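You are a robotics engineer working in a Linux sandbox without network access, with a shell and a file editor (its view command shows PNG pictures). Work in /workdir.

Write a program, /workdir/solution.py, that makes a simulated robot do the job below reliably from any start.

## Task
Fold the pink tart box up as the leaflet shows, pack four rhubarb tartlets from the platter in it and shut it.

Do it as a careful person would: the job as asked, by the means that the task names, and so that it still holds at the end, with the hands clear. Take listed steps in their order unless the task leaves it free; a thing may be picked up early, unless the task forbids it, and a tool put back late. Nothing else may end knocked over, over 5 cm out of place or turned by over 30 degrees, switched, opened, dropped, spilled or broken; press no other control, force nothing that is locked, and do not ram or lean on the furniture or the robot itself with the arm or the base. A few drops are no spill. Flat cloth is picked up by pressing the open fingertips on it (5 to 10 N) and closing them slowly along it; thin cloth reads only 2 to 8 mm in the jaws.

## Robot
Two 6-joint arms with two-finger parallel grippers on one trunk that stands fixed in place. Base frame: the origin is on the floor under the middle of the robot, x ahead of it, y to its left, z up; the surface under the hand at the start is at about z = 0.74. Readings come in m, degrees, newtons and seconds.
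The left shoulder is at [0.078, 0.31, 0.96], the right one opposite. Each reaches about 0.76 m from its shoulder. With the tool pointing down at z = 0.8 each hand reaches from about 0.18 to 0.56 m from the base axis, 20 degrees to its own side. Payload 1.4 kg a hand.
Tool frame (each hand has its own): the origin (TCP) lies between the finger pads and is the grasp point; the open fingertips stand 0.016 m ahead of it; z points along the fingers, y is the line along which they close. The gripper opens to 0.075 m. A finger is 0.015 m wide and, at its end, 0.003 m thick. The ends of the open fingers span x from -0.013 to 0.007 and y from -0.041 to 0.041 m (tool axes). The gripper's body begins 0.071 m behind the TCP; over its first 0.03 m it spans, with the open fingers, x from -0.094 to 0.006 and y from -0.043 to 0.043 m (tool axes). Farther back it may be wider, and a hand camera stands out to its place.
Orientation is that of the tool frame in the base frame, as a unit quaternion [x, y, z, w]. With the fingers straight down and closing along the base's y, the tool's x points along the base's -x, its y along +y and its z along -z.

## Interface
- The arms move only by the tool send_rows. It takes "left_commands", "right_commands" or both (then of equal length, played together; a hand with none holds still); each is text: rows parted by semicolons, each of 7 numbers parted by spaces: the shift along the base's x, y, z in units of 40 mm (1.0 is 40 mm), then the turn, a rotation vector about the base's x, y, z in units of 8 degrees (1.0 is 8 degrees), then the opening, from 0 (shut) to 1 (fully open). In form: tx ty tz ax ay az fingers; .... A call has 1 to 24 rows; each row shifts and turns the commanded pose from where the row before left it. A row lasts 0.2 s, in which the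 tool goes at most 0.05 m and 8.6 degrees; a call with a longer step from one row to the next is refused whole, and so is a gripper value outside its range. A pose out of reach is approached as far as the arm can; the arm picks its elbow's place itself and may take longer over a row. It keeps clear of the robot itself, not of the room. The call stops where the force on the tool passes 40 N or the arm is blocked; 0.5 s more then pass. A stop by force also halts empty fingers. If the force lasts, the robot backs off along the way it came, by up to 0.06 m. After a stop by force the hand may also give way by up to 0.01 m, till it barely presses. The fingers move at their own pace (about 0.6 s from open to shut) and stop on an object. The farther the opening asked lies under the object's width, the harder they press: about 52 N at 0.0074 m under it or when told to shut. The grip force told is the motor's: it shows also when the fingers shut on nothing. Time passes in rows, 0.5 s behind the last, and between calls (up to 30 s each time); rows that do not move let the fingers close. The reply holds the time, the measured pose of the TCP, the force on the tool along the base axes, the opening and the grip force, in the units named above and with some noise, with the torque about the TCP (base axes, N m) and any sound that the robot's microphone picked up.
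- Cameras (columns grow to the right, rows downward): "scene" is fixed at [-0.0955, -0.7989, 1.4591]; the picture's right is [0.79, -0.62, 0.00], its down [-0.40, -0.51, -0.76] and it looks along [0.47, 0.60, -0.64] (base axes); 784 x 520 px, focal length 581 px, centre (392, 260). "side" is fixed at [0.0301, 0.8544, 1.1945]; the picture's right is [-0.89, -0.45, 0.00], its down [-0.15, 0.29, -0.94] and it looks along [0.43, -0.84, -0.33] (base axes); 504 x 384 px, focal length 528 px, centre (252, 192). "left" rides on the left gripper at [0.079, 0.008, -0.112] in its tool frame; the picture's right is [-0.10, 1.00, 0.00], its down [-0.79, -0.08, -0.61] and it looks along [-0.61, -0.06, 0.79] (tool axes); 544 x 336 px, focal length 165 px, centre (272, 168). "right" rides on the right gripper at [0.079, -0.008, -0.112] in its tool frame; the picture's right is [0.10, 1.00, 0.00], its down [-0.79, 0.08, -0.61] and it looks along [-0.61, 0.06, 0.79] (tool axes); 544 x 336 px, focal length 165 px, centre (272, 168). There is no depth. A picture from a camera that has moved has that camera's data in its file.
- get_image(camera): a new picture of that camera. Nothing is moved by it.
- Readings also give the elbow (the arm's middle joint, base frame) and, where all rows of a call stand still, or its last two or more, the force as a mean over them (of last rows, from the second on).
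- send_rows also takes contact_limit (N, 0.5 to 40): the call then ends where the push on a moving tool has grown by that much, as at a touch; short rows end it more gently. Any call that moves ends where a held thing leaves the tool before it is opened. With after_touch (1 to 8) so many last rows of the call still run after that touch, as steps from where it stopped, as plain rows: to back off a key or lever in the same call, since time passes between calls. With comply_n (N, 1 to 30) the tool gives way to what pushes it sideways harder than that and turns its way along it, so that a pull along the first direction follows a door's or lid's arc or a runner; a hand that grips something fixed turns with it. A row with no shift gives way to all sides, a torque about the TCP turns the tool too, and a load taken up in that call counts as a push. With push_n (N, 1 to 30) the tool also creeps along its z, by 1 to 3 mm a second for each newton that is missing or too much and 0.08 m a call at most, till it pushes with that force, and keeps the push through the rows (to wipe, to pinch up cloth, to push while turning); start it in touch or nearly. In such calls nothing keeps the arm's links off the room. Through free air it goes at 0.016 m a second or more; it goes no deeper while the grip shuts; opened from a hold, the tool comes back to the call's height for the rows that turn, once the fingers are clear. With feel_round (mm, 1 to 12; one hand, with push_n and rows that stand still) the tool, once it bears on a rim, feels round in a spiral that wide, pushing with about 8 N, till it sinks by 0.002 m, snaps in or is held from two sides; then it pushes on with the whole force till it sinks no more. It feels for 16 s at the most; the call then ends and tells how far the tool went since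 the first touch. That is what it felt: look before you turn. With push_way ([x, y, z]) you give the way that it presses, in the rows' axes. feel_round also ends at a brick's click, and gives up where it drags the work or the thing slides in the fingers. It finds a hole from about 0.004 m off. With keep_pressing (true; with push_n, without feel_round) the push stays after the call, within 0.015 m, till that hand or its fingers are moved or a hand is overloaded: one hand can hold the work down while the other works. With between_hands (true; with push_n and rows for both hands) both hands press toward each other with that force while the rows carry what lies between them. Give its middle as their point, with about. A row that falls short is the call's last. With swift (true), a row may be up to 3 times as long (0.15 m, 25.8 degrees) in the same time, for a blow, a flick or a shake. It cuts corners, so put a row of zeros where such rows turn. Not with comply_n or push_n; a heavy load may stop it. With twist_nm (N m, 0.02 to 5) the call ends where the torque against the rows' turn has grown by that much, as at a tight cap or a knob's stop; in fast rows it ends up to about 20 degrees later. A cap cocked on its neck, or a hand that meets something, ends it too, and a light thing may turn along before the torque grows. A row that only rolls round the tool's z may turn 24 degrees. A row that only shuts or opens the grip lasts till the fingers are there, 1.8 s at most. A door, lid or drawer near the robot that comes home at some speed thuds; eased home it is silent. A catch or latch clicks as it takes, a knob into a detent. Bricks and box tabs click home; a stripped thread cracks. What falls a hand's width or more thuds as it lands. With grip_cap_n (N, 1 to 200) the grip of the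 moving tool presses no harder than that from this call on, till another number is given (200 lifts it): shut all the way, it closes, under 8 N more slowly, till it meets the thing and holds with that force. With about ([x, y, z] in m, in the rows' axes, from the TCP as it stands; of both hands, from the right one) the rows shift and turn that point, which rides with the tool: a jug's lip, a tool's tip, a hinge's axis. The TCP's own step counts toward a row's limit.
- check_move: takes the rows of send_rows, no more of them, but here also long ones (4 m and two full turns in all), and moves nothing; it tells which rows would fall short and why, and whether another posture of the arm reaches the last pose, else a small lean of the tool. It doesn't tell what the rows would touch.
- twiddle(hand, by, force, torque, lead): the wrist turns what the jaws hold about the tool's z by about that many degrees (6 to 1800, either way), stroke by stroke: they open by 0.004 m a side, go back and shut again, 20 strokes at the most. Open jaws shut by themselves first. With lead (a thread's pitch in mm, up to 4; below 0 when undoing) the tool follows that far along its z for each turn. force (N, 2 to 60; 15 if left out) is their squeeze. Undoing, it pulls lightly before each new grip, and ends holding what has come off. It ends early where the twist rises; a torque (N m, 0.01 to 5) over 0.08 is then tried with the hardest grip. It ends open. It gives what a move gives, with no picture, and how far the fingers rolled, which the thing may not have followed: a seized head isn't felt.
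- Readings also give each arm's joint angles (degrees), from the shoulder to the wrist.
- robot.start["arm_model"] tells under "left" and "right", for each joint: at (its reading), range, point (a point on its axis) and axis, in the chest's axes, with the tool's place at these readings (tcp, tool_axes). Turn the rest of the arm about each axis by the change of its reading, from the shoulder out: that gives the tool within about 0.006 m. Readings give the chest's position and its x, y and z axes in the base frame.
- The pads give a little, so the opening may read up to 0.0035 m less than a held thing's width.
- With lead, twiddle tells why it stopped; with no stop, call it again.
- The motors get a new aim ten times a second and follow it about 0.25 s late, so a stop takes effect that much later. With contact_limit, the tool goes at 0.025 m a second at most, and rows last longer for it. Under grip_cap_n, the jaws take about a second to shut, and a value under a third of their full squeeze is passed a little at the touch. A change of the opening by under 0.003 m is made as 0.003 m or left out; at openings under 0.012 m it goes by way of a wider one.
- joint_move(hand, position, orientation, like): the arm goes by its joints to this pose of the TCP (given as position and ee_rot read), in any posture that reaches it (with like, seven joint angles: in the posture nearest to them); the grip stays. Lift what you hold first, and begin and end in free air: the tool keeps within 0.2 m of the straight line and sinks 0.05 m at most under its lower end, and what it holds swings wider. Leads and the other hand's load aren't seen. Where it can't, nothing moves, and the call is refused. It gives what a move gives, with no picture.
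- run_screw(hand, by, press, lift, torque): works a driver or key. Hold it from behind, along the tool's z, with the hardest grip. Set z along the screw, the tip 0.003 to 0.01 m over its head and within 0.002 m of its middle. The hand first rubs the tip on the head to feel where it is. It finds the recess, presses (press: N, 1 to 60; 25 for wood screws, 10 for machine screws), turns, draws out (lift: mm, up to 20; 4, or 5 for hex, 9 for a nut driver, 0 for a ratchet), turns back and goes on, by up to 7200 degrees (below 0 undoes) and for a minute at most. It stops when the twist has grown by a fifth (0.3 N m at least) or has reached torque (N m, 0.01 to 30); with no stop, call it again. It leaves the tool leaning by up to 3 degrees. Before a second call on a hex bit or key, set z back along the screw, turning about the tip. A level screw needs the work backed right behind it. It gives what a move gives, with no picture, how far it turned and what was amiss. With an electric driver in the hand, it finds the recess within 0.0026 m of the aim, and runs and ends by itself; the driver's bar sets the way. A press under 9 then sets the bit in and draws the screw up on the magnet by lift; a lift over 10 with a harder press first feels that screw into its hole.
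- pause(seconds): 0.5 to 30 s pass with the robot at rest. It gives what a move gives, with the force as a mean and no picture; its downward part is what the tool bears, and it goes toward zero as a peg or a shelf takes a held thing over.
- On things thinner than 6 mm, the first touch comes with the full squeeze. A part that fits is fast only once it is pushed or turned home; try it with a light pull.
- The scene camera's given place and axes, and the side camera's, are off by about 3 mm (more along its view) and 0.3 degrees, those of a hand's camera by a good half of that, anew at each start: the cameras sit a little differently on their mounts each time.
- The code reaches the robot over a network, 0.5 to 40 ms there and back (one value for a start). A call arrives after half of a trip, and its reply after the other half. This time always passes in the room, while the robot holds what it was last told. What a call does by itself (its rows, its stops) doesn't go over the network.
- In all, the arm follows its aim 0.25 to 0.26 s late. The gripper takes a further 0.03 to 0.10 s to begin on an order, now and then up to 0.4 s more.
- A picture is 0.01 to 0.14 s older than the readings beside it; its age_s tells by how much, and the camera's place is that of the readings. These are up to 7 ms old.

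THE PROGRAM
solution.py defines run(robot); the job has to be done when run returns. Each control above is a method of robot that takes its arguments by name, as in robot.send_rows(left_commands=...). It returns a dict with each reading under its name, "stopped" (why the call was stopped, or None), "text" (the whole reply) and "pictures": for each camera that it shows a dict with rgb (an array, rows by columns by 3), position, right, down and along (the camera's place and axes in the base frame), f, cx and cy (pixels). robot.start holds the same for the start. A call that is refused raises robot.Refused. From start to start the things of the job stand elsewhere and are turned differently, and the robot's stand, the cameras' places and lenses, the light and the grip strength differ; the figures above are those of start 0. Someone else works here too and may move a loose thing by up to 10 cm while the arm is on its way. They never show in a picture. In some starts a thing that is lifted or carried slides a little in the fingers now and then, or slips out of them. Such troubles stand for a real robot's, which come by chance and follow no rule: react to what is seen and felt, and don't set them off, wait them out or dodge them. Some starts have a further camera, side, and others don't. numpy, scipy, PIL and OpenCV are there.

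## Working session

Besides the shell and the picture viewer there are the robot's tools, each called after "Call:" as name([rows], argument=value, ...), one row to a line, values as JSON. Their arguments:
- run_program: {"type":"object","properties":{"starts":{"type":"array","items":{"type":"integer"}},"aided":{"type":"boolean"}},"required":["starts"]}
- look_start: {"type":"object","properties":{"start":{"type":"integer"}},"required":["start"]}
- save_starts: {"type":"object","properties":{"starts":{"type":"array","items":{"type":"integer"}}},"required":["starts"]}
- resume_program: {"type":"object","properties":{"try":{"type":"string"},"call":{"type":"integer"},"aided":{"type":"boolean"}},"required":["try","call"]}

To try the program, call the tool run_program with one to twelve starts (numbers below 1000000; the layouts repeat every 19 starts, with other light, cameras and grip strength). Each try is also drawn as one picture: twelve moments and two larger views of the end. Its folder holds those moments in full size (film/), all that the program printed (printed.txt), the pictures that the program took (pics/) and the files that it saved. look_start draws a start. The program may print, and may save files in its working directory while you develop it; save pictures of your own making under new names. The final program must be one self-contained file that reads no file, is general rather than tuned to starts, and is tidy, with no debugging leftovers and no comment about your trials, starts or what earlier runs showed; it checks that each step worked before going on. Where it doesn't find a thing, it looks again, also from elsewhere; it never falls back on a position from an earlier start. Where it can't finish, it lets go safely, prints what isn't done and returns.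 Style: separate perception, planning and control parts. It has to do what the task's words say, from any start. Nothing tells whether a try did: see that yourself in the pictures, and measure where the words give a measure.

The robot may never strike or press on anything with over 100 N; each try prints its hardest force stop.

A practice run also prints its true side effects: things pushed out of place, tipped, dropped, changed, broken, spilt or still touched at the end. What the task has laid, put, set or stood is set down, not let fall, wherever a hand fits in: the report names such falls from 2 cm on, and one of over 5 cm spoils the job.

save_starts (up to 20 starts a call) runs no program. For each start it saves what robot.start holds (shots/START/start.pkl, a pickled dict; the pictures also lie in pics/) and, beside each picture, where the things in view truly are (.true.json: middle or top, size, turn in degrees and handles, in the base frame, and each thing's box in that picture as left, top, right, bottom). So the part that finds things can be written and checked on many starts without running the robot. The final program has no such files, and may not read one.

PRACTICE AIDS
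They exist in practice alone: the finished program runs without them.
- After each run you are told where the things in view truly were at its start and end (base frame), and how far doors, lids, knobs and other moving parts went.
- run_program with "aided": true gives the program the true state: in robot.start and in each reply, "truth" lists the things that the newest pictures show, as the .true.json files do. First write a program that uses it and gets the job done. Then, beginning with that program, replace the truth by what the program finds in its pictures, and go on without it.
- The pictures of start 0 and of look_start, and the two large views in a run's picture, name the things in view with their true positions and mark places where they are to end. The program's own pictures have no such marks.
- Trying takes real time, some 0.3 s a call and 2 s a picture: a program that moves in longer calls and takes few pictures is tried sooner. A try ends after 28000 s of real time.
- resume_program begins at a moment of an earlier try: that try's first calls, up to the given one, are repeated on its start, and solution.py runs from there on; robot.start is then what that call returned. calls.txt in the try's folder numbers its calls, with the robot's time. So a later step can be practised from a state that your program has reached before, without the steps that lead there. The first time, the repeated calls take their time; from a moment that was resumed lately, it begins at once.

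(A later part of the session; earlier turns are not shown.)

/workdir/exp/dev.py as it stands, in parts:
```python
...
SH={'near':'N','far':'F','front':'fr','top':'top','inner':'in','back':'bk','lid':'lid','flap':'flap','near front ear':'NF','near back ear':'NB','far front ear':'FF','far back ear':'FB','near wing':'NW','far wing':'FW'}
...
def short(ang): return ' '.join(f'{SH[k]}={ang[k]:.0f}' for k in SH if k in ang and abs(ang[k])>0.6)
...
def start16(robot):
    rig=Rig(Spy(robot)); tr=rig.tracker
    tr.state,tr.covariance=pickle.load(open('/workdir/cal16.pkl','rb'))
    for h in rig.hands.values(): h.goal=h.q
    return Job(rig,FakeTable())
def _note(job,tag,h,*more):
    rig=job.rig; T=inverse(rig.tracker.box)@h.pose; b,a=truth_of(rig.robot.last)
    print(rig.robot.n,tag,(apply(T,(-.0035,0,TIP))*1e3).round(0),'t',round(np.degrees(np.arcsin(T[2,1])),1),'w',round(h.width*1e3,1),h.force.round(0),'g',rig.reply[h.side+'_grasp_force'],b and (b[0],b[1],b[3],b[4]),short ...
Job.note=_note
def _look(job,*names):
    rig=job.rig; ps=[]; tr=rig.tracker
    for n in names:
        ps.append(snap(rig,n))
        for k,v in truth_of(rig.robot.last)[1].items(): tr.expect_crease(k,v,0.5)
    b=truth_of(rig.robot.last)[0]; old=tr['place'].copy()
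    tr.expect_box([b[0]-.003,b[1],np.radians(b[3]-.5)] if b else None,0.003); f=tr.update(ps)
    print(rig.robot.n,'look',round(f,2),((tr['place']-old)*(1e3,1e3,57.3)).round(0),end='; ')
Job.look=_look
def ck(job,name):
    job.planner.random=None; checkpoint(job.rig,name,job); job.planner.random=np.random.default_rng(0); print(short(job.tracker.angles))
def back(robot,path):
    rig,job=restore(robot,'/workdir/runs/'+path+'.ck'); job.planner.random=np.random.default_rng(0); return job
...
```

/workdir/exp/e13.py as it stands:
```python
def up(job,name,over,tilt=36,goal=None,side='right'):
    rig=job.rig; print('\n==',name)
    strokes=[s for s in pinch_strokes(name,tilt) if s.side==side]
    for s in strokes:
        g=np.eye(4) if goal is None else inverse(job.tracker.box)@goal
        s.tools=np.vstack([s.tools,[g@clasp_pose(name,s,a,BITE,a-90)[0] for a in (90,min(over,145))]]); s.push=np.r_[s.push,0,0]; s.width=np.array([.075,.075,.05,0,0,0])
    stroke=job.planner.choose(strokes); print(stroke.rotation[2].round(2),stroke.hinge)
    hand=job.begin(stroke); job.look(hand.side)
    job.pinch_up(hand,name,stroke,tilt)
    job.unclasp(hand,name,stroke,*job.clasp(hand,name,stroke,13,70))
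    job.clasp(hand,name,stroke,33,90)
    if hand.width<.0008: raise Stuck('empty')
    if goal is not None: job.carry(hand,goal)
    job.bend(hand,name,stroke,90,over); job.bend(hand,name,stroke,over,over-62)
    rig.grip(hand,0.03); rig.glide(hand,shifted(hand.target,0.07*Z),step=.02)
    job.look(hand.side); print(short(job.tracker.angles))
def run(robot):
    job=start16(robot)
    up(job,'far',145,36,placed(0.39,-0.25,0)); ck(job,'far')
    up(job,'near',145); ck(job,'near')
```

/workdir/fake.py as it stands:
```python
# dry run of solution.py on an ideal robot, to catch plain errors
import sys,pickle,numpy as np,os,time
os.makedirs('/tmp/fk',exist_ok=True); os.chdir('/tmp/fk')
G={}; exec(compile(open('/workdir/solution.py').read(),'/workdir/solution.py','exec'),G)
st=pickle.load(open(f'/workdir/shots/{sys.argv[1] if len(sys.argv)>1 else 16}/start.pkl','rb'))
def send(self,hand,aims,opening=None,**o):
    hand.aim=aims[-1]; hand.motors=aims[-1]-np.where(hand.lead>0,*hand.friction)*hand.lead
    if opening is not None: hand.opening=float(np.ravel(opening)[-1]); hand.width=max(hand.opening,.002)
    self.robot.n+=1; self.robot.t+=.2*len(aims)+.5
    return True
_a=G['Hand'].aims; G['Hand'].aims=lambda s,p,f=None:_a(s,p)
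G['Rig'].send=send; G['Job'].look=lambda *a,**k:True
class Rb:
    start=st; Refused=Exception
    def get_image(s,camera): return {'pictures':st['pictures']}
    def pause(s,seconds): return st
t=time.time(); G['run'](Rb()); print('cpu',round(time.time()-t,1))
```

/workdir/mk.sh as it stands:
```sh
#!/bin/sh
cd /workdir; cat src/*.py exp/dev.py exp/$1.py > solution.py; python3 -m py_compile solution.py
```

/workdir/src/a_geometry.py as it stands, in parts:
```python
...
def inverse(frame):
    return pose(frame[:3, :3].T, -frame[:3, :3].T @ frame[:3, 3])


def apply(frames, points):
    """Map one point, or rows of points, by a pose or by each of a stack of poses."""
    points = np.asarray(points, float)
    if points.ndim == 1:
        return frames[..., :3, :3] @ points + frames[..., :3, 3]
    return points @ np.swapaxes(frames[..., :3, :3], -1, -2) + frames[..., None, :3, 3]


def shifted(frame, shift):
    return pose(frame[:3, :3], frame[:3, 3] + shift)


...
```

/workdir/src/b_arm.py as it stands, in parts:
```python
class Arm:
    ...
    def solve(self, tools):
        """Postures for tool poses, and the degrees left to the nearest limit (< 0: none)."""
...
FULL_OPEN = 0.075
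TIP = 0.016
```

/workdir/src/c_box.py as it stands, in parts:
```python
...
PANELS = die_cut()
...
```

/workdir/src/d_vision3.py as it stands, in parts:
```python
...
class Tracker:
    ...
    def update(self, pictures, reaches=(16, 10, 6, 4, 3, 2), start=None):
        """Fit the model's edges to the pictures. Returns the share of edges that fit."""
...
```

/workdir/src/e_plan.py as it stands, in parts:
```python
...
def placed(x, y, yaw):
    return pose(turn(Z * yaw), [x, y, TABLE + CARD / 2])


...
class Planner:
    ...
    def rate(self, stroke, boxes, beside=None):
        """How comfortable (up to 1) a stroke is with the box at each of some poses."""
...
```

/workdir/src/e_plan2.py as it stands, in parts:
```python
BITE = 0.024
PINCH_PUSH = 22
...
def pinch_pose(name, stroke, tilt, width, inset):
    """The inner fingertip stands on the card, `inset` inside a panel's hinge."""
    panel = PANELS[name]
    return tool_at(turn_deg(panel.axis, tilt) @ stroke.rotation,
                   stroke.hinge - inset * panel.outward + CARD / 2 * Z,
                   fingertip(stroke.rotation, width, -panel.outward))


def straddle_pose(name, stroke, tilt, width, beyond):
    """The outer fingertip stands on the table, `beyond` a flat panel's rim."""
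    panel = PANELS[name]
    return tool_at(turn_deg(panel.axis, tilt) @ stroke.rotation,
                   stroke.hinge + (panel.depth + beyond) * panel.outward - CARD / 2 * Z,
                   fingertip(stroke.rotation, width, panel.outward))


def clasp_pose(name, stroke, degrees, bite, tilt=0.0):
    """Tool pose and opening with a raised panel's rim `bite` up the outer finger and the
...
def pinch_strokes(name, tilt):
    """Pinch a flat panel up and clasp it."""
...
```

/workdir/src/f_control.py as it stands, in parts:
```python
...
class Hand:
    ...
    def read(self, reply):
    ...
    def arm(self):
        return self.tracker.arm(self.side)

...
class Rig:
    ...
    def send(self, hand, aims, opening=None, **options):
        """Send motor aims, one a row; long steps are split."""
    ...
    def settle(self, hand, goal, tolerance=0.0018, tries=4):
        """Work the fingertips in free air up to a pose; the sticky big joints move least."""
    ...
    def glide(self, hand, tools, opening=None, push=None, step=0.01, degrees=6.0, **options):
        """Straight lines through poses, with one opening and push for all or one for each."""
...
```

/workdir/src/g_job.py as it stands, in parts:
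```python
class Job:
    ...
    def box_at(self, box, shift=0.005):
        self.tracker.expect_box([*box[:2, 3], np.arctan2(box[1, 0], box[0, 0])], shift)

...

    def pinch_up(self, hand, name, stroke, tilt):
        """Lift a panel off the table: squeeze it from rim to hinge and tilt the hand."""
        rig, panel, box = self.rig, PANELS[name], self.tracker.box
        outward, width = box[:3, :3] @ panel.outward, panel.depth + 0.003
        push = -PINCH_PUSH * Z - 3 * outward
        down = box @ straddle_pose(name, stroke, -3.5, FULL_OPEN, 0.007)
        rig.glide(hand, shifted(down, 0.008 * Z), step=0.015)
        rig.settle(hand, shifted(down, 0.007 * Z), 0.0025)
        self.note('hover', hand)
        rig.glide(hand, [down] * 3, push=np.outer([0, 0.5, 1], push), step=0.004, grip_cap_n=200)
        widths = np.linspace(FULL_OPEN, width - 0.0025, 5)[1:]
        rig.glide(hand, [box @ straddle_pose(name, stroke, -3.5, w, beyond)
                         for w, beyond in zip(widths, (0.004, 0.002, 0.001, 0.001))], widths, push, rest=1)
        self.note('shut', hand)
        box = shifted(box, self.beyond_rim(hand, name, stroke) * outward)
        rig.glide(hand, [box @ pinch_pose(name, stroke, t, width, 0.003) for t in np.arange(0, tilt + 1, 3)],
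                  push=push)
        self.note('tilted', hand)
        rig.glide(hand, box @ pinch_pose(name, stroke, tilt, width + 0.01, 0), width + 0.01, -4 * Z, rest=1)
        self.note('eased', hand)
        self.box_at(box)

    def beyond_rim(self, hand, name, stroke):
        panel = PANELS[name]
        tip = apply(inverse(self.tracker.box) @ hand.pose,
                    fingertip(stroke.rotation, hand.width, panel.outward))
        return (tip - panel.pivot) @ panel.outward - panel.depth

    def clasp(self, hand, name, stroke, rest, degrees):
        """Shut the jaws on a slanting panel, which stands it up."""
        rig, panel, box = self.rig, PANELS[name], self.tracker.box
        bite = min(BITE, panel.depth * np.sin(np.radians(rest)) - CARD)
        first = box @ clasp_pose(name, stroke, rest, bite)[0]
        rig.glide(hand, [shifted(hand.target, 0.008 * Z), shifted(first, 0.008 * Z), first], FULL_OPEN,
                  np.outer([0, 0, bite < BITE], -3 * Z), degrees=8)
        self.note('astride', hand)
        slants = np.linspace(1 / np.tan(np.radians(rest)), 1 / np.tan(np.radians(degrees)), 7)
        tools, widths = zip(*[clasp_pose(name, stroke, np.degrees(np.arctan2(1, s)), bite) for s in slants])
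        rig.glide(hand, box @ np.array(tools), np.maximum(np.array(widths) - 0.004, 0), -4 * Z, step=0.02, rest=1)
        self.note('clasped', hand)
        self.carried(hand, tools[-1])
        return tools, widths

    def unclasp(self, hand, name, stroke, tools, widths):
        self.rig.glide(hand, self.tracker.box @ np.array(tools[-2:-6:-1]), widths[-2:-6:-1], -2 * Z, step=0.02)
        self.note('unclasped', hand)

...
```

```bash
cd /workdir; cat > t14.py <<'E'
from lib import *
class Rb: start=pickle.load(open('shots/16/start.pkl','rb')); Refused=Exception
job=start16(Rb()); pl=job.planner
class T0:
    def distance(s,p): return np.ones(p.shape[:-1])
pl.table=T0()
print(np.degrees(job.tracker['right','zero']).round(1),np.degrees(job.tracker['left','zero']).round(1))
xs=np.arange(.28,.471,.03); ys=(-.35,-.25,-.15,-.05)
for name in ('near','near wing','far'):
  print(name,'x',xs.round(2))
  for y in ys:
    row=f'{y:5.2f} '
    for yaw in (-25,0,25):
        B=np.array([placed(x,y,np.radians(yaw)) for x in xs])
        S=pinch_strokes(name,30); P=np.array([pl.rate(s,B)>0 for s in S]); best=np.zeros((len(S),len(xs)))
        for a in range(120,166,5):
            for i,s in enumerate(S):
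                s.tools=np.array([clasp_pose(name,s,t,BITE,t-90)[0] for t in (90,a)]); s.push=0; s.width=0.01
                best[i,pl.rate(s,B)>0]=a
        row+=' '.join(f"{best[:,k].max():3.0f}{S[best[:,k].argmax()].side[0]}{'*' if P[:,k].any() else ' '}" for k in range(len(xs)))+' | '
    print(row)
E
python3 t14.py
```

```text
[ 0.1 -0.1  0.3 -3.1  0.8  0.3] [ 0.2  0.2 -0.1  5.9 -0.7  2.3]
near x [0.28 0.31 0.34 0.37 0.4  0.43 0.46]
-0.35 140r  145r  140r* 140r* 135r* 135r* 130r* |   0l    0l  140r  140r* 135r* 130r* 125r* | 140r  150r* 150r* 145r* 140r* 140r* 135r* | 
-0.25 140r  150r  150r* 145r* 140r* 140r* 135r* |   0l    0l  140r  140r* 135r* 130r* 125r* | 140r  145r  140r* 140r* 135r* 135r* 130r* | 
-0.15 130r  150r  150r* 150r* 145r* 140r* 135r* |   0l    0l  140r  140r* 135r* 130r* 125r* | 140r  140r  150l* 150l* 150l* 140l* 125l* | 
-0.05   0l  150r  150r* 150r* 150r* 145r* 140r* |   0l    0l  145l  140l* 135l* 130l* 125l* | 140r  150l  150l* 150l* 150l* 150l* 145l* | 
near wing x [0.28 0.31 0.34 0.37 0.4  0.43 0.46]
-0.35 135r* 130r* 140r* 140r* 140r* 135r* 130r* | 150r* 145r* 140r* 135r* 130r* 125r* 120r* | 150r* 150r* 145r* 140r* 130r* 120r*   0l* | 
-0.25   0l    0l    0l    0l  140r* 135r* 130r* | 140r* 145r* 140r* 140r* 135r* 130r* 125r* | 150r* 145r* 140r* 135r* 130r* 125r* 120r* | 
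-0.15   0l    0l    0l    0l  145r* 145r* 140r* |   0l  145r  140r* 140r* 135r* 130r* 125r* | 145r* 140r* 140r* 135r* 130r* 130r* 125r* | 
-0.05   0l    0l    0l    0l  145r* 150r* 145r* |   0l  145r  140r* 140r* 135r* 130r* 125r* | 140r* 140r* 135r* 130r* 125r* 120r*   0l* | 
far x [0.28 0.31 0.34 0.37 0.4  0.43 0.46]
-0.35 140r* 150r* 150r* 150r* 150r* 150r* 145r* | 140r* 140r* 145r* 150r* 145r* 145r* 140r  | 150r* 150r* 150r* 150r* 150r* 150r* 150r* | 
-0.25 150r* 150r* 150r* 150r* 150r* 150r* 150r* | 140r* 140r* 145r* 145r* 145r* 145r* 140r  | 140r* 150r* 150r* 150r* 150r* 150r* 145r* | 
-0.15 150r* 150r* 150r* 150r* 150r* 150r* 150r* | 140r* 145r* 150l* 150l* 150r* 145r* 145r  | 140r* 150l* 150l* 150l* 150l* 150l  140r  | 
-0.05 150r* 150l* 150r* 150r* 150r* 150r* 150r* | 140r* 150l* 150l* 150l* 150l* 150l* 145r  | 150l* 150l* 150l* 150l* 150l* 150l* 150l* | 
```

```bash
cd /workdir; sed -i "s/placed(0.39,-0.25,0)/placed(0.365,-0.25,0)/; s/up(job,'near',145)/up(job,'near',138)/; s/up(job,'far',145/up(job,'far',142/" exp/e13.py; ./mk.sh e13; python3 fake.py | tail -32 | cut -c1-50 | grep -A1 "=="
```

```text
== near
[ 0.41  0.   -0.91] [-0.0865  0.03    0.    ]
```

Call:
run_program(starts=[16], aided=true)

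```text
start 16: the program crashed; ended at 23 s after 13 calls; force stops 0; side effects: none; picture: runs/025_start16/film.png
truly, at the start (base frame, m): pink tart box middle [0.365, -0.046, 0.741], turned -169.0 degrees; rhubarb tartlet middle [0.386, 0.232, 0.76], turned -79.0 degrees; pink tart box inside top [0.365, -0.047, 0.743], turned -169.0 degrees; rhubarb tartlet middle [0.37, 0.319, 0.76], turned -42.0 degrees; rhubarb tartlet middle [0.294, 0.215, 0.76], turned -5.0 degrees; rhubarb tartlet middle [0.278, 0.302, 0.76], turned 32.0 degrees; pink tart box right front ear middle [0.233, 0.049, 0.741], turned to -0.0 degrees (shut 90.0, open 0.0); pink tart box front wall middle [0.343, 0.069, 0.741], turned to -0.0 degrees (shut 90.0, open 0.0); pink tart box wall top middle [0.338, 0.097, 0.741], turned to -0.0 degrees (shut 90.0, open 0.0); pink tart box inner wall middle [0.333, 0.124, 0.741], turned to 0.0 degrees (shut 90.0, open 0.0); pink tart box right side middle [0.255, -0.066, 0.741], turned to 0.0 degrees (shut 90.0, open 0.0); platter middle [0.332, 0.267, 0.744], turned 101.0 degrees; pink tart box left front ear middle [0.453, 0.09, 0.741], turned to -0.0 degrees (shut 90.0, open 0.0); pink tart box left side middle [0.474, -0.025, 0.741], turned to 0.0 degrees (shut 90.0, open 0.0); pink tart box right back ear middle [0.276, -0.18, 0.741], turned to 0.0 degrees (shut 90.0, open 0.0); pink tart box back wall middle [0.386, -0.161, 0.741], turned to -0.0 degrees (shut 90.0, open 0.0)
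truly, at the end (base frame, m): pink tart box middle [0.358, -0.047, 0.742], turned -169.0 degrees; rhubarb tartlet middle [0.386, 0.232, 0.76], turned -79.0 degrees; pink tart box inside top [0.358, -0.049, 0.743], turned -169.0 degrees; rhubarb tartlet middle [0.37, 0.319, 0.76], turned -42.0 degrees; rhubarb tartlet middle [0.294, 0.215, 0.76], turned -5.0 degrees; rhubarb tartlet middle [0.278, 0.302, 0.76], turned 32.0 degrees; pink tart box left side middle [0.468, -0.026, 0.741], turned to -0.0 degrees (shut 90.0, open 0.0); pink tart box left front ear middle [0.444, 0.09, 0.742], turned to 0.2 degrees (shut 90.0, open 0.0); pink tart box left back ear middle [0.49, -0.14, 0.742], turned to 0.1 degrees (shut 90.0, open 0.0); pink tart box front wall middle [0.335, 0.067, 0.742], turned to 0.0 degrees (shut 90.0, open 0.0); pink tart box back wall middle [0.381, -0.162, 0.741], turned to -0.0 degrees (shut 90.0, open 0.0); pink tart box wall top middle [0.33, 0.095, 0.742], turned to 0.0 degrees (shut 90.0, open 0.0); pink tart box right side middle [0.248, -0.069, 0.742], turned to 0.0 degrees (shut 90.0, open 0.0); pink tart box inner wall middle [0.324, 0.122, 0.742], turned to 0.0 degrees (shut 90.0, open 0.0); pink tart box right front ear middle [0.226, 0.046, 0.742], turned to 0.0 degrees (shut 90.0, open 0.0); pink tart box right back ear middle [0.271, -0.183, 0.742], turned to 0.0 degrees (shut 90.0, open 0.0)
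truly, parts that move: pink tart box right front ear turns from 90 (shut) to 0 (open) degrees: -0 at the start, -0 to -0 on the way, 0 at the end; pink tart box front wall turns from 90 (shut) to 0 (open) degrees: -0 at the start, -0 to 0.1 on the way, 0 at the end; pink tart box wall top turns from 90 (shut) to 0 (open) degrees: -0 at the start, -0 to -0 on the way, 0 at the end; pink tart box inner wall turns from 90 (shut) to 0 (open) degrees: 0 at the start, 0 to 0 on the way, 0 at the end; pink tart box right side turns from 90 (shut) to 0 (open) degrees: 0 at the start, 0 to 0 on the way, 0 at the end; pink tart box left front ear turns from 90 (shut) to 0 (open) degrees: -0 at the start, -0 to 0.2 on the way, 0.2 at the end; pink tart box left side turns from 90 (shut) to 0 (open) degrees: 0 at the start, 0 to 1 on the way, -0 at the end; pink tart box right back ear turns from 90 (shut) to 0 (open) degrees: 0 at the start, 0 to 0 on the way, 0 at the end

== far
[ 0.21  0.   -0.98] [0.0865 0.     0.    ]
2 look 0.5 [ 1.  0. -0.]; 4 hover [106.   6.   8.] t -3.9 w 75.1 [-2. -1.  0.] g 0.1 (0.365, -0.046, 11.0, 0) 
6 shut [106.   0.  -3.] t -4.8 w 50.8 [-2. -1. 23.] g 0.0 (0.365, -0.046, 11.0, 0) 
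7 tilted [94. -5. 10.] t 34.4 w 49.6 [ 7.  3. 17.] g 0.3 (0.364, -0.046, 11.0, 0) F=1
8 eased [105.   2.  21.] t 35.6 w 63.2 [-4. -4.  9.] g 0.0 (0.363, -0.046, 10.0, 0) F=1
9 astride [120.   8.   4.] t 2.4 w 74.8 [-1.  0.  4.] g 0.0 (0.358, -0.047, 11.0, 0) F=1
10 clasped [91.  3. 22.] t -2.7 w 1.4 [ 3.  1. -0.] g 0.0 (0.36, -0.046, 11.0, 0) 
11 unclasped [112.   6.   5.] t -1.1 w 35.1 [ 3.  1. -0.] g 0.1 (0.36, -0.046, 11.0, 0) 
12 astride [106.  10.   4.] t -0.3 w 75.1 [0. 0. 0.] g 0.0 (0.36, -0.046, 11.0, 0) 
13 clasped [72.  5.  9.] t -3.1 w 0.0 [ 3.  1. -1.] g 46.0 (0.358, -0.047, 11.0, 0) 
Traceback (most recent call last):
  File "solution.py", line 1250, in run
    up(job,'far',142,36,placed(0.365,-0.25,0)); ck(job,'far')
    ~~^^^^^^^^^^^^^^^^^^^^^^^^^^^^^^^^^^^^^^^^
  File "solution.py", line 1243, in up
    if hand.width<.0008: raise Stuck('empty')
                         ^^^^^^^^^^^^^^^^^^^^
<run_path>.Stuck: empty
```

```bash
cd /workdir; head -c 1800 runs/025_start16/printed.txt
```

```text
== far
[ 0.21  0.   -0.98] [0.0865 0.     0.    ]
2 look 0.5 [ 1.  0. -0.]; 4 hover [106.   6.   8.] t -3.9 w 75.1 [-2. -1.  0.] g 0.1 (0.365, -0.046, 11.0, 0) 
6 shut [106.   0.  -3.] t -4.8 w 50.8 [-2. -1. 23.] g 0.0 (0.365, -0.046, 11.0, 0) 
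7 tilted [94. -5. 10.] t 34.4 w 49.6 [ 7.  3. 17.] g 0.3 (0.364, -0.046, 11.0, 0) F=1
8 eased [105.   2.  21.] t 35.6 w 63.2 [-4. -4.  9.] g 0.0 (0.363, -0.046, 10.0, 0) F=1
9 astride [120.   8.   4.] t 2.4 w 74.8 [-1.  0.  4.] g 0.0 (0.358, -0.047, 11.0, 0) F=1
10 clasped [91.  3. 22.] t -2.7 w 1.4 [ 3.  1. -0.] g 0.0 (0.36, -0.046, 11.0, 0) 
11 unclasped [112.   6.   5.] t -1.1 w 35.1 [ 3.  1. -0.] g 0.1 (0.36, -0.046, 11.0, 0) 
12 astride [106.  10.   4.] t -0.3 w 75.1 [0. 0. 0.] g 0.0 (0.36, -0.046, 11.0, 0) 
13 clasped [72.  5.  9.] t -3.1 w 0.0 [ 3.  1. -1.] g 46.0 (0.358, -0.047, 11.0, 0) 
Traceback (most recent call last):
  File "solution.py", line 1250, in run
    up(job,'far',142,36,placed(0.365,-0.25,0)); ck(job,'far')
    ~~^^^^^^^^^^^^^^^^^^^^^^^^^^^^^^^^^^^^^^^^
  File "solution.py", line 1243, in up
    if hand.width<.0008: raise Stuck('empty')
                         ^^^^^^^^^^^^^^^^^^^^
<run_path>.Stuck: empty
```

```bash
cd /workdir; python3 - <<'E'
s=open('src/g_job.py').read()
a=s.index('    def pinch_up'); b=s.index('    def beyond_rim')
s=s[:a]+'''    def pinch_up(self, hand, name, stroke, tilt):
        """Lift a panel off the table: squeeze it from rim to hinge and tilt the hand."""
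        rig, panel, box = self.rig, PANELS[name], self.tracker.box
        outward, width = box[:3, :3] @ panel.outward, panel.depth + 0.003
        push = -PINCH_PUSH * Z
        down = box @ straddle_pose(name, stroke, -2, FULL_OPEN, 0.008)
        rig.glide(hand, shifted(down, 0.008 * Z), step=0.015)
        rig.settle(hand, shifted(down, 0.007 * Z), 0.0025)
        self.note('hover', hand)
        rig.glide(hand, [down] * 3, push=np.outer([0, 0.5, 1], push), step=0.004, grip_cap_n=200)
        self.note('down', hand)
        rig.send(hand, [hand.aim] * 4, np.linspace(FULL_OPEN, width - 0.0025, 5)[1:])
        self.note('shut', hand)
        box = shifted(box, self.beyond_rim(hand, name, stroke) * outward)
        rig.glide(hand, [box @ pinch_pose(name, stroke, t, width, 0.003) for t in np.arange(0, tilt + 1, 3)],
                  push=push - 3 * outward)
        self.note('tilted', hand)
        rig.glide(hand, box @ pinch_pose(name, stroke, tilt, width + 0.01, 0), width + 0.01, -4 * Z, rest=1)
        self.note('eased', hand)
        self.box_at(box)

'''+s[b:]
open('src/g_job.py','w').write(s)
E
./mk.sh e13
```

```text
(no output)
```

Call:
resume_program(try="runs/025_start16", call=0, aided=true)

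```text
refused: call: 1 to 13 in that try
```

Call:
run_program(starts=[16], aided=true)

```text
start 16: the program crashed; ended at 58 s after 34 calls; force stops 1, the hardest at 55 N; side effects: none; picture: runs/026_start16/film.png
truly, at the start (base frame, m): pink tart box middle [0.365, -0.046, 0.741], turned -169.0 degrees; rhubarb tartlet middle [0.386, 0.232, 0.76], turned -79.0 degrees; pink tart box inside top [0.365, -0.047, 0.743], turned -169.0 degrees; rhubarb tartlet middle [0.37, 0.319, 0.76], turned -42.0 degrees; rhubarb tartlet middle [0.294, 0.215, 0.76], turned -5.0 degrees; rhubarb tartlet middle [0.278, 0.302, 0.76], turned 32.0 degrees; pink tart box right front ear middle [0.233, 0.049, 0.741], turned to -0.0 degrees (shut 90.0, open 0.0); pink tart box front wall middle [0.343, 0.069, 0.741], turned to -0.0 degrees (shut 90.0, open 0.0); pink tart box wall top middle [0.338, 0.097, 0.741], turned to -0.0 degrees (shut 90.0, open 0.0); pink tart box inner wall middle [0.333, 0.124, 0.741], turned to 0.0 degrees (shut 90.0, open 0.0); pink tart box right side middle [0.255, -0.066, 0.741], turned to 0.0 degrees (shut 90.0, open 0.0); platter middle [0.332, 0.267, 0.744], turned 101.0 degrees; pink tart box left front ear middle [0.453, 0.09, 0.741], turned to -0.0 degrees (shut 90.0, open 0.0); pink tart box left side middle [0.474, -0.025, 0.741], turned to 0.0 degrees (shut 90.0, open 0.0); pink tart box right back ear middle [0.276, -0.18, 0.741], turned to 0.0 degrees (shut 90.0, open 0.0); pink tart box back wall middle [0.386, -0.161, 0.741], turned to -0.0 degrees (shut 90.0, open 0.0)
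truly, at the end (base frame, m): pink tart box middle [0.36, -0.241, 0.742], turned 179.0 degrees; rhubarb tartlet middle [0.386, 0.232, 0.76], turned -79.0 degrees; pink tart box inside top [0.36, -0.243, 0.743], turned 179.0 degrees; rhubarb tartlet middle [0.37, 0.319, 0.76], turned -42.0 degrees; rhubarb tartlet middle [0.294, 0.215, 0.76], turned -5.0 degrees; rhubarb tartlet middle [0.278, 0.302, 0.76], turned 32.0 degrees; pink tart box right side middle [0.248, -0.24, 0.742], turned to 0.0 degrees (shut 90.0, open 0.0); pink tart box right front ear middle [0.25, -0.122, 0.742], turned to 0.8 degrees (shut 90.0, open 0.0); pink tart box right back ear middle [0.246, -0.356, 0.742], turned to 0.1 degrees (shut 90.0, open 0.0); pink tart box front wall middle [0.362, -0.125, 0.742], turned to 0.2 degrees (shut 90.0, open 0.0); pink tart box back wall middle [0.358, -0.358, 0.741], turned to -0.0 degrees (shut 90.0, open 0.0); pink tart box wall top middle [0.362, -0.096, 0.742], turned to 0.0 degrees (shut 90.0, open 0.0); pink tart box left side middle [0.454, -0.243, 0.765], turned to 71.5 degrees (shut 90.0, open 0.0); pink tart box inner wall middle [0.363, -0.068, 0.742], turned to 0.0 degrees (shut 90.0, open 0.0); pink tart box left front ear middle [0.457, -0.126, 0.765], turned to -1.0 degrees (shut 90.0, open 0.0); pink tart box left back ear middle [0.453, -0.359, 0.765], turned to -0.9 degrees (shut 90.0, open 0.0)
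truly, parts that move: pink tart box right front ear turns from 90 (shut) to 0 (open) degrees: -0 at the start, -0 to 1 on the way, 0.8 at the end; pink tart box front wall turns from 90 (shut) to 0 (open) degrees: -0 at the start, -0 to 1.1 on the way, 0.2 at the end; pink tart box wall top turns from 90 (shut) to 0 (open) degrees: -0 at the start, -0 to -0 on the way, 0 at the end; pink tart box inner wall turns from 90 (shut) to 0 (open) degrees: 0 at the start, 0 to 0 on the way, 0 at the end; pink tart box right side turns from 90 (shut) to 0 (open) degrees: 0 at the start, 0 to 0.8 on the way, 0 at the end; pink tart box left front ear turns from 90 (shut) to 0 (open) degrees: -0 at the start, -5 to 0.1 on the way, -1 at the end; pink tart box left side turns from 90 (shut) to 0 (open) degrees: 0 at the start, 0 to 140.1 on the way, 71.5 at the end; pink tart box right back ear turns from 90 (shut) to 0 (open) degrees: 0 at the start, 0 to 0.1 on the way, 0.1 at the end
.2 (0.35, -0.048, 10.0, 0) F=66
11 unclasped [115.   9.  11.] t -0.7 w 34.5 [ 3. -1.  2.] g 0.1 (0.336, -0.053, 11.0, 0) F=16
12 astride [101.  10.   1.] t -1.7 w 74.5 [ 1. -1.  2.] g 0.5 (0.336, -0.053, 11.0, 0) F=22
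13 clasped [85. 12. 30.] t -0.7 w 5.5 [4. 0. 4.] g 10.8 (0.344, -0.048, 10.0, 0) F=78
14 carried [86. 10. 27.] t -2.6 w 5.2 [-3.  0.  1.] g 8.4 (0.353, -0.24, -4.0, 0) F=80
15 bent [59. 13. 14.] t 50.3 w 2.3 [2. 1. 8.] g 59.0 (0.353, -0.242, -3.0, 0) F=140 FF=-5 FB=-5
16 bent [90. 13. 26.] t -10.1 w 2.0 [-3.  0.  2.] g 58.6 (0.359, -0.243, -1.0, 1) F=80 fr=1 bk=-1 NF=1 FF=-1 FB=-1
19 look 0.38 [ 1.  9. -0.]; F=72 fr=1 FF=-1 FB=-1
CHECKPOINT far call 19 t 34.8
F=72 fr=1 FF=-1 FB=-1

== near
[ 0.41  0.   -0.91] [-0.0865  0.      0.    ]
21 look 0.73 [ 0. -4. -0.]; 25 hover [-108.    5.    9.] t 1.8 w 74.8 [-1.  1.  1.] g 0.1 (0.359, -0.243, -1.0, 0) F=72 fr=1 NF=1 FF=-1 FB=-1
26 down [-113.    3.    1.] t 1.3 w 74.5 [-1. -4. 29.] g 0.1 (0.359, -0.243, -1.0, 0) F=72 fr=1 NF=1 FF=-1
   ! 27 stopped stopped in row 4 (right hand): the force on the tool passed its limit at 55 N (the readings are from after the
27 shut [-113.    5.    2.] t 2.2 w 56.8 [-1. -2.  6.] g 0.0 (0.358, -0.242, -1.0, 0) F=72 NF=1 FF=-1
28 tilted [-103.    2.   14.] t -33.8 w 49.6 [-5.  0. 23.] g 0.1 (0.359, -0.243, -1.0, 0) N=1 F=72 NF=1 FF=-1 FB=-1
29 eased [-111.    3.   21.] t -34.7 w 63.2 [2. 1. 5.] g 0.1 (0.359, -0.243, -1.0, 0) N=1 F=72 NF=1 FF=-1 FB=-1
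30 astride [-116.    7.    4.] t -1.4 w 74.8 [-1. -1.  8.] g 0.1 (0.36, -0.242, -1.0, 0) N=1 F=72 NF=1
31 clasped [-100.    4.   39.] t 0.3 w 2.6 [-0. -1. -1.] g 0.1 (0.36, -0.242, -1.0, 0) F=72 NF=1 FF=-1 FB=-1
32 unclasped [-117.    3.    4.] t -0.8 w 34.5 [-1. -1.  2.] g 0.0 (0.36, -0.242, -1.0, 0) F=72 NF=1
33 astride [-111.   13.    6.] t -0.6 w 74.5 [-0. -1.  1.] g 0.1 (0.36, -0.242, -1.0, 0) F=72 NF=1 FF=-1
34 clasped [-87.  12.  26.] t -0.3 w 0.0 [-1.  0.  1.] g 45.0 (0.36, -0.241, -1.0, 0) F=72 NF=1 FF=-1 FB=-1
Traceback (most recent call last):
  File "solution.py", line 1250, in run
    up(job,'near',138); ck(job,'near')
    ~~^^^^^^^^^^^^^^^^
  File "solution.py", line 1242, in up
    if hand.width<.0008: raise Stuck('empty')
                         ^^^^^^^^^^^^^^^^^^^^
<run_path>.Stuck: empty
```

```bash
cd /workdir; head -c -1950 $(ls -d runs/* | tail -1)/printed.txt
```

```text
== far
[ 0.21  0.   -0.98] [0.0865 0.     0.    ]
2 look 0.49 [ 1. -0. -0.]; 4 hover [109.   5.   6.] t -1.9 w 75.1 [-2. -1.  0.] g 0.1 (0.365, -0.046, 11.0, 0) 
5 down [102.   2.  -2.] t -2.8 w 74.8 [-5. -3. 26.] g 0.1 (0.365, -0.046, 11.0, 0) 
6 shut [104.   2.  -4.] t -3.2 w 53.1 [ 1. -1. 25.] g 12.9 (0.365, -0.046, 10.0, 0) 
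7 tilted [92. -3. 10.] t 34.0 w 51.0 [ 8.  3. 18.] g 1.3 (0.363, -0.046, 10.0, 0) F=40
8 eased [103.   4.  20.] t 35.4 w 63.2 [-4. -3.  8.] g 0.0 (0.363, -0.047, 10.0, 0) F=15
9 astride [120.   8.   4.] t 2.5 w 74.8 [-0.  0.  4.] g 0.1 (0.358, -0.048, 11.0, 0) F=15
10 clasped [96.  7. 36.] t -1.7 w 5.8 [ 3. -1.  4.] g 33.2 (0.35, -0.048, 10.0, 0) F=66
11 unclasped [115.   9.  11.] t -0.7 w 34.5 [ 3. -1.  2.] g 0.1 (0.336, -0.053, 11.0, 0) F=16
12 astride [101.  10.   1.] t -1.7 w 74.5 [ 1. -1.  2.] g 0.5 (0.336, -0.053, 11.0, 0) F=22
13 clasped [85. 12. 30.] t -0.7 w 5.5 [4. 0. 4.] g 10.8 (0.344, -0.048, 10.0, 0) F=78
14 carried [86. 10. 27.] t -2.6 w 5.2 [-3.  0.  1.] g 8.4 (0.353, -0.24, -4.0, 0) F=80
15 bent [59. 13. 14.] t 50.3 w 2.3 [2. 1. 8.] g 59.0 (0.353, -0.242, -3.0, 0) F=140 FF=-5 FB=-5
16 bent [90. 13. 26.] t -10.1 w 2.0 [-3.  0.  2.] g 58.6 (0.359
```

```bash
cd /workdir; python3 - <<'E'
s=open('src/g_job.py').read()
s=s.replace('''        rig.glide(hand, [down] * 3, push=np.outer([0, 0.5, 1], push), step=0.004, grip_cap_n=200)
        self.note('down', hand)
''','''        rig.glide(hand, shifted(down, -0.004 * Z), step=0.006, grip_cap_n=200)
        self.note('touch', hand)
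        rig.glide(hand, [down] * 3, push=np.outer([0.3, 0.55, 0.8], push))
        self.note('down', hand)
''')
s=s.replace("np.maximum(np.array(widths) - 0.004, 0), -4 * Z","np.where(np.array(widths) > 0.008, np.array(widths) - 0.004, 0), -4 * Z")
s=s.replace("np.array(tools[-2:-6:-1]), widths[-2:-6:-1], -2 * Z, step=0.02)","np.array(tools[-2:-4:-1]), widths[-2:-4:-1], step=0.008)")
open('src/g_job.py','w').write(s)
s=open('exp/dev.py').read()
s=s.replace('''    print(rig.robot.n,tag,(apply(T,(-.0035,0,TIP))*1e3).round(0),'t',round(np.degrees(np.arcsin(T[2,1])),1),'w',round(h.width*1e3,1),h.force.round(0),'g',rig.reply[h.side+'_grasp_force'],b and (b[0],b[1],b[3],b[4]),short(a),*more)''',
'''    I=lambda v:','.join(str(round(x)) for x in v)
    old=job.__dict__.setdefault('seen',{}); ch={k:v for k,v in a.items() if abs(v-old.get(k,0))>1.5}; old.update(ch)
    db='' if not b else I(np.r_[apply(inverse(rig.tracker.box),np.array(b[:3])-(.003,0,0))[:2]*1e3,b[3]-np.degrees(rig.tracker['place'][2])])+(f' tilt{b[4]}' if b[4]>1 else '')
    print(rig.robot.n,tag,I(apply(T,(-.0035,0,TIP))*1e3),f"t{np.degrees(np.arcsin(T[2,1])):.1f} w{h.width*1e3:.1f} F{I(h.force)} g{rig.reply[h.side+'_grasp_force']:.0f} b{db}",*[f'{SH[k]}={v:.0f}' for k,v in ch.items()],*more)''')
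s=s.replace("print(rig.robot.n,'look',round(f,2),((tr['place']-old)*(1e3,1e3,57.3)).round(0),end='; ')","print(f'L{f:.1f}',end=' ')")
open('exp/dev.py','w').write(s)
E
python3 - <<'E'
s=open('/workdir/exp/e13.py').read()
s=s[:s.index('def run')]+'''def run(robot):
    job=back(robot,'026_start16/far')
    up(job,'near',138); ck(job,'near')
'''
open('/workdir/exp/e13.py','w').write(s)
E
./mk.sh e13
```

```text
(no output)
```

Call:
resume_program(try="runs/026_start16", call=19, aided=true)

```text
start 16: the program crashed; ended at 57 s after 14 calls; force stops 0; side effects: none; picture: runs/027_start16/film.png
truly, at the start (base frame, m): pink tart box middle [0.365, -0.046, 0.741], turned -169.0 degrees; rhubarb tartlet middle [0.386, 0.232, 0.76], turned -79.0 degrees; pink tart box inside top [0.365, -0.047, 0.743], turned -169.0 degrees; rhubarb tartlet middle [0.37, 0.319, 0.76], turned -42.0 degrees; rhubarb tartlet middle [0.294, 0.215, 0.76], turned -5.0 degrees; rhubarb tartlet middle [0.278, 0.302, 0.76], turned 32.0 degrees; pink tart box right front ear middle [0.233, 0.049, 0.741], turned to -0.0 degrees (shut 90.0, open 0.0); pink tart box front wall middle [0.343, 0.069, 0.741], turned to -0.0 degrees (shut 90.0, open 0.0); pink tart box wall top middle [0.338, 0.097, 0.741], turned to -0.0 degrees (shut 90.0, open 0.0); pink tart box inner wall middle [0.333, 0.124, 0.741], turned to 0.0 degrees (shut 90.0, open 0.0); pink tart box right side middle [0.255, -0.066, 0.741], turned to 0.0 degrees (shut 90.0, open 0.0); platter middle [0.332, 0.267, 0.744], turned 101.0 degrees; pink tart box left front ear middle [0.453, 0.09, 0.741], turned to -0.0 degrees (shut 90.0, open 0.0); pink tart box left side middle [0.474, -0.025, 0.741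], turned to 0.0 degrees (shut 90.0, open 0.0); pink tart box right back ear middle [0.276, -0.18, 0.741], turned to 0.0 degrees (shut 90.0, open 0.0); pink tart box back wall middle [0.386, -0.161, 0.741], turned to -0.0 degrees (shut 90.0, open 0.0)
truly, at the end (base frame, m): pink tart box middle [0.366, -0.242, 0.742], turned 179.0 degrees; rhubarb tartlet middle [0.386, 0.232, 0.76], turned -79.0 degrees; pink tart box inside top [0.366, -0.244, 0.743], turned 179.0 degrees; rhubarb tartlet middle [0.37, 0.319, 0.76], turned -42.0 degrees; rhubarb tartlet middle [0.294, 0.215, 0.76], turned -5.0 degrees; rhubarb tartlet middle [0.278, 0.302, 0.76], turned 32.0 degrees; pink tart box right side middle [0.255, -0.24, 0.743], turned to 3.0 degrees (shut 90.0, open 0.0); pink tart box right front ear middle [0.257, -0.123, 0.743], turned to 0.8 degrees (shut 90.0, open 0.0); pink tart box right back ear middle [0.253, -0.356, 0.743], turned to -0.0 degrees (shut 90.0, open 0.0); pink tart box front wall middle [0.369, -0.125, 0.742], turned to 0.1 degrees (shut 90.0, open 0.0); pink tart box back wall middle [0.364, -0.359, 0.741], turned to -0.0 degrees (shut 90.0, open 0.0); pink tart box wall top middle [0.369, -0.097, 0.742], turned to -0.0 degrees (shut 90.0, open 0.0); pink tart box left side middle [0.461, -0.244, 0.765], turned to 71.3 degrees (shut 90.0, open 0.0); pink tart box inner wall middle [0.37, -0.069, 0.742], turned to 0.0 degrees (shut 90.0, open 0.0); pink tart box left front ear middle [0.464, -0.126, 0.765], turned to -0.9 degrees (shut 90.0, open 0.0); pink tart box left back ear middle [0.459, -0.36, 0.765], turned to -0.9 degrees (shut 90.0, open 0.0)
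truly, parts that move: pink tart box right front ear turns from 90 (shut) to 0 (open) degrees: -0 at the start, -0 to 1 on the way, 0.8 at the end; pink tart box front wall turns from 90 (shut) to 0 (open) degrees: -0 at the start, -0 to 1.1 on the way, 0.1 at the end; pink tart box wall top turns from 90 (shut) to 0 (open) degrees: -0 at the start, -0 to -0 on the way, -0 at the end; pink tart box inner wall turns from 90 (shut) to 0 (open) degrees: 0 at the start, 0 to 0 on the way, 0 at the end; pink tart box right side turns from 90 (shut) to 0 (open) degrees: 0 at the start, 0 to 3.4 on the way, 3 at the end; pink tart box left front ear turns from 90 (shut) to 0 (open) degrees: -0 at the start, -5 to 0.1 on the way, -0.9 at the end; pink tart box left side turns from 90 (shut) to 0 (open) degrees: 0 at the start, 0 to 140.1 on the way, 71.3 at the end; pink tart box right back ear turns from 90 (shut) to 0 (open) degrees: 0 at the start, 0 to 0 on the way, -0 at the end

== near
[ 0.41  0.   -0.91] [-0.0865  0.      0.    ]
L0.7 23 hover -106,5,9 t2.2 w74.8 F0,2,2 g0 b-2,-1,0 F=72
24 touch -110,6,2 t2.0 w74.5 F-1,-4,11 g0 b-2,0,0
25 down -112,4,1 t1.6 w74.8 F2,2,12 g0 b-2,-1,0
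26 shut -113,2,1 t1.7 w51.6 F1,3,12 g6 b-3,-2,0
27 tilted -103,1,14 t-34.0 w49.3 F-6,-1,24 g0 b-3,-2,0 N=3
28 eased -111,2,21 t-34.3 w63.2 F3,0,3 g0 b-3,-2,0
29 astride -120,9,4 t-1.5 w74.8 F-1,-2,8 g0 b-1,-1,0
30 clasped -98,5,40 t0.9 w0.0 F0,-2,0 g45 b6,0,0
31 unclasped -127,9,17 t-0.9 w20.0 F0,0,1 g0 b2,4,0
32 astride -115,15,6 t-0.7 w75.1 F0,0,1 g0 b2,4,0
33 clasped -88,13,27 t0.0 w0.0 F-1,1,0 g44 b2,4,0
Traceback (most recent call last):
  File "solution.py", line 1254, in run
    up(job,'near',138); ck(job,'near')
    ~~^^^^^^^^^^^^^^^^
  File "solution.py", line 1247, in up
    if hand.width<.0008: raise Stuck('empty')
                         ^^^^^^^^^^^^^^^^^^^^
<run_path>.Stuck: empty
```

```bash
cd /workdir; python3 - <<'E'
s=open('src/g_job.py').read()
s=s.replace('''        rig.glide(hand, shifted(down, -0.004 * Z), step=0.006, grip_cap_n=200)
        self.note('touch', hand)
        rig.glide(hand, [down] * 3, push=np.outer([0.3, 0.55, 0.8], push))
''','''        rig.glide(hand, shifted(down, -0.003 * Z), step=0.006, grip_cap_n=200)
        self.note('touch', hand, np.degrees(hand.q-hand.goal).round(1), hand.lead, np.degrees(hand.friction).round(1))
        rig.glide(hand, [hand.target] * 4, push=[0.3 * push, 0.6 * push, 0.8 * push - 2 * outward,
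                                                 0.8 * push - 5 * outward])
''')
s=s.replace("self.note('hover', hand)","self.note('hover', hand, np.degrees(hand.q-hand.arm.solve(shifted(down, 0.007 * Z))[0]).round(1), hand.lead)")
open('src/g_job.py','w').write(s)
E
./mk.sh e13
```

```text
(no output)
```

Call:
resume_program(try="runs/026_start16", call=19, aided=true)

```text
start 16: the program crashed; ended at 59 s after 16 calls; force stops 1, the hardest at 49 N; side effects: none; picture: runs/028_start16/film.png
truly, at the start (base frame, m): pink tart box middle [0.365, -0.046, 0.741], turned -169.0 degrees; rhubarb tartlet middle [0.386, 0.232, 0.76], turned -79.0 degrees; pink tart box inside top [0.365, -0.047, 0.743], turned -169.0 degrees; rhubarb tartlet middle [0.37, 0.319, 0.76], turned -42.0 degrees; rhubarb tartlet middle [0.294, 0.215, 0.76], turned -5.0 degrees; rhubarb tartlet middle [0.278, 0.302, 0.76], turned 32.0 degrees; pink tart box right front ear middle [0.233, 0.049, 0.741], turned to -0.0 degrees (shut 90.0, open 0.0); pink tart box front wall middle [0.343, 0.069, 0.741], turned to -0.0 degrees (shut 90.0, open 0.0); pink tart box wall top middle [0.338, 0.097, 0.741], turned to -0.0 degrees (shut 90.0, open 0.0); pink tart box inner wall middle [0.333, 0.124, 0.741], turned to 0.0 degrees (shut 90.0, open 0.0); pink tart box right side middle [0.255, -0.066, 0.741], turned to 0.0 degrees (shut 90.0, open 0.0); platter middle [0.332, 0.267, 0.744], turned 101.0 degrees; pink tart box left front ear middle [0.453, 0.09, 0.741], turned to -0.0 degrees (shut 90.0, open 0.0); pink tart box left side middle [0.474, -0.025, 0.741], turned to 0.0 degrees (shut 90.0, open 0.0); pink tart box right back ear middle [0.276, -0.18,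 0.741], turned to 0.0 degrees (shut 90.0, open 0.0); pink tart box back wall middle [0.386, -0.161, 0.741], turned to -0.0 degrees (shut 90.0, open 0.0)
truly, at the end (base frame, m): pink tart box middle [0.364, -0.241, 0.742], turned 179.0 degrees; rhubarb tartlet middle [0.386, 0.232, 0.76], turned -79.0 degrees; pink tart box inside top [0.364, -0.243, 0.743], turned 179.0 degrees; rhubarb tartlet middle [0.37, 0.319, 0.76], turned -42.0 degrees; rhubarb tartlet middle [0.294, 0.215, 0.76], turned -5.0 degrees; rhubarb tartlet middle [0.278, 0.302, 0.76], turned 32.0 degrees; pink tart box right side middle [0.252, -0.24, 0.742], turned to -0.0 degrees (shut 90.0, open 0.0); pink tart box right front ear middle [0.254, -0.122, 0.742], turned to 0.8 degrees (shut 90.0, open 0.0); pink tart box right back ear middle [0.251, -0.356, 0.742], turned to 0.1 degrees (shut 90.0, open 0.0); pink tart box front wall middle [0.365, -0.124, 0.742], turned to 0.3 degrees (shut 90.0, open 0.0); pink tart box back wall middle [0.362, -0.358, 0.742], turned to -0.0 degrees (shut 90.0, open 0.0); pink tart box wall top middle [0.366, -0.096, 0.742], turned to 0.0 degrees (shut 90.0, open 0.0); pink tart box left side middle [0.458, -0.242, 0.765], turned to 71.4 degrees (shut 90.0, open 0.0); pink tart box inner wall middle [0.366, -0.068, 0.742], turned to 0.0 degrees (shut 90.0, open 0.0); pink tart box left front ear middle [0.46, -0.125, 0.765], turned to -0.9 degrees (shut 90.0, open 0.0); pink tart box left back ear middle [0.457, -0.359, 0.765], turned to -0.9 degrees (shut 90.0, open 0.0)
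truly, parts that move: pink tart box right front ear turns from 90 (shut) to 0 (open) degrees: -0 at the start, -0 to 1 on the way, 0.8 at the end; pink tart box front wall turns from 90 (shut) to 0 (open) degrees: -0 at the start, -0 to 0.9 on the way, 0.3 at the end; pink tart box wall top turns from 90 (shut) to 0 (open) degrees: -0 at the start, -0 to -0 on the way, 0 at the end; pink tart box inner wall turns from 90 (shut) to 0 (open) degrees: 0 at the start, 0 to 0 on the way, 0 at the end; pink tart box right side turns from 90 (shut) to 0 (open) degrees: 0 at the start, 0 to 0.7 on the way, -0 at the end; pink tart box left front ear turns from 90 (shut) to 0 (open) degrees: -0 at the start, -1 to -0 on the way, -0.9 at the end; pink tart box left side turns from 90 (shut) to 0 (open) degrees: 0 at the start, 0 to 71.9 on the way, 71.4 at the end; pink tart box right back ear turns from 90 (shut) to 0 (open) degrees: 0 at the start, 0 to 0.1 on the way, 0.1 at the end

== near
[ 0.41  0.   -0.91] [-0.0865  0.      0.    ]
L0.7 25 hover -109,5,9 t2.0 w74.8 F-2,1,1 g0 b-2,-1,0 F=72 [-0.4  0.3  0.1 -0.  -0.5 -0.4] [-1.  1. -1. -1. -1. -1.]
26 touch -106,4,3 t2.1 w74.8 F-2,-2,7 g0 b-2,-1,0 [-0.2 -0.8 -0.3  1.1 -0.2 -0. ] [ 1.  1. -1. -1.  1.  1.] [[0.3 0.7 0.7 1.  0.9 0.9]
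 [0.1 1.4 0.9 1.  0.8 0.5]]
27 down -105,2,1 t1.9 w74.8 F-7,-7,33 g0 b-2,-1,0
   ! 28 stopped stopped in row 3 (right hand): the force on the tool passed its limit at 49 N (the readings are from after the
28 shut -103,4,2 t2.6 w61.2 F0,-1,4 g0 b4,0,0
29 tilted -95,2,14 t-33.5 w49.6 F-4,1,24 g0 b6,-1,0
30 eased -103,3,21 t-34.6 w63.5 F3,1,4 g0 b6,-1,0
31 astride -119,7,4 t-1.7 w74.5 F-1,-2,7 g0 b3,-1,0
32 clasped -100,3,39 t0.6 w0.0 F0,-1,-2 g41 b-1,1,0
33 unclasped -124,6,17 t-1.0 w20.0 F0,1,1 g0 b-3,7,0
34 astride -114,12,6 t-1.0 w75.1 F0,0,1 g0 b-3,7,0
35 clasped -88,11,26 t-0.3 w0.0 F-2,0,1 g45 b-3,7,0
Traceback (most recent call last):
  File "solution.py", line 1255, in run
    up(job,'near',138); ck(job,'near')
    ~~^^^^^^^^^^^^^^^^
  File "solution.py", line 1248, in up
    if hand.width<.0008: raise Stuck('empty')
                         ^^^^^^^^^^^^^^^^^^^^
<run_path>.Stuck: empty
```

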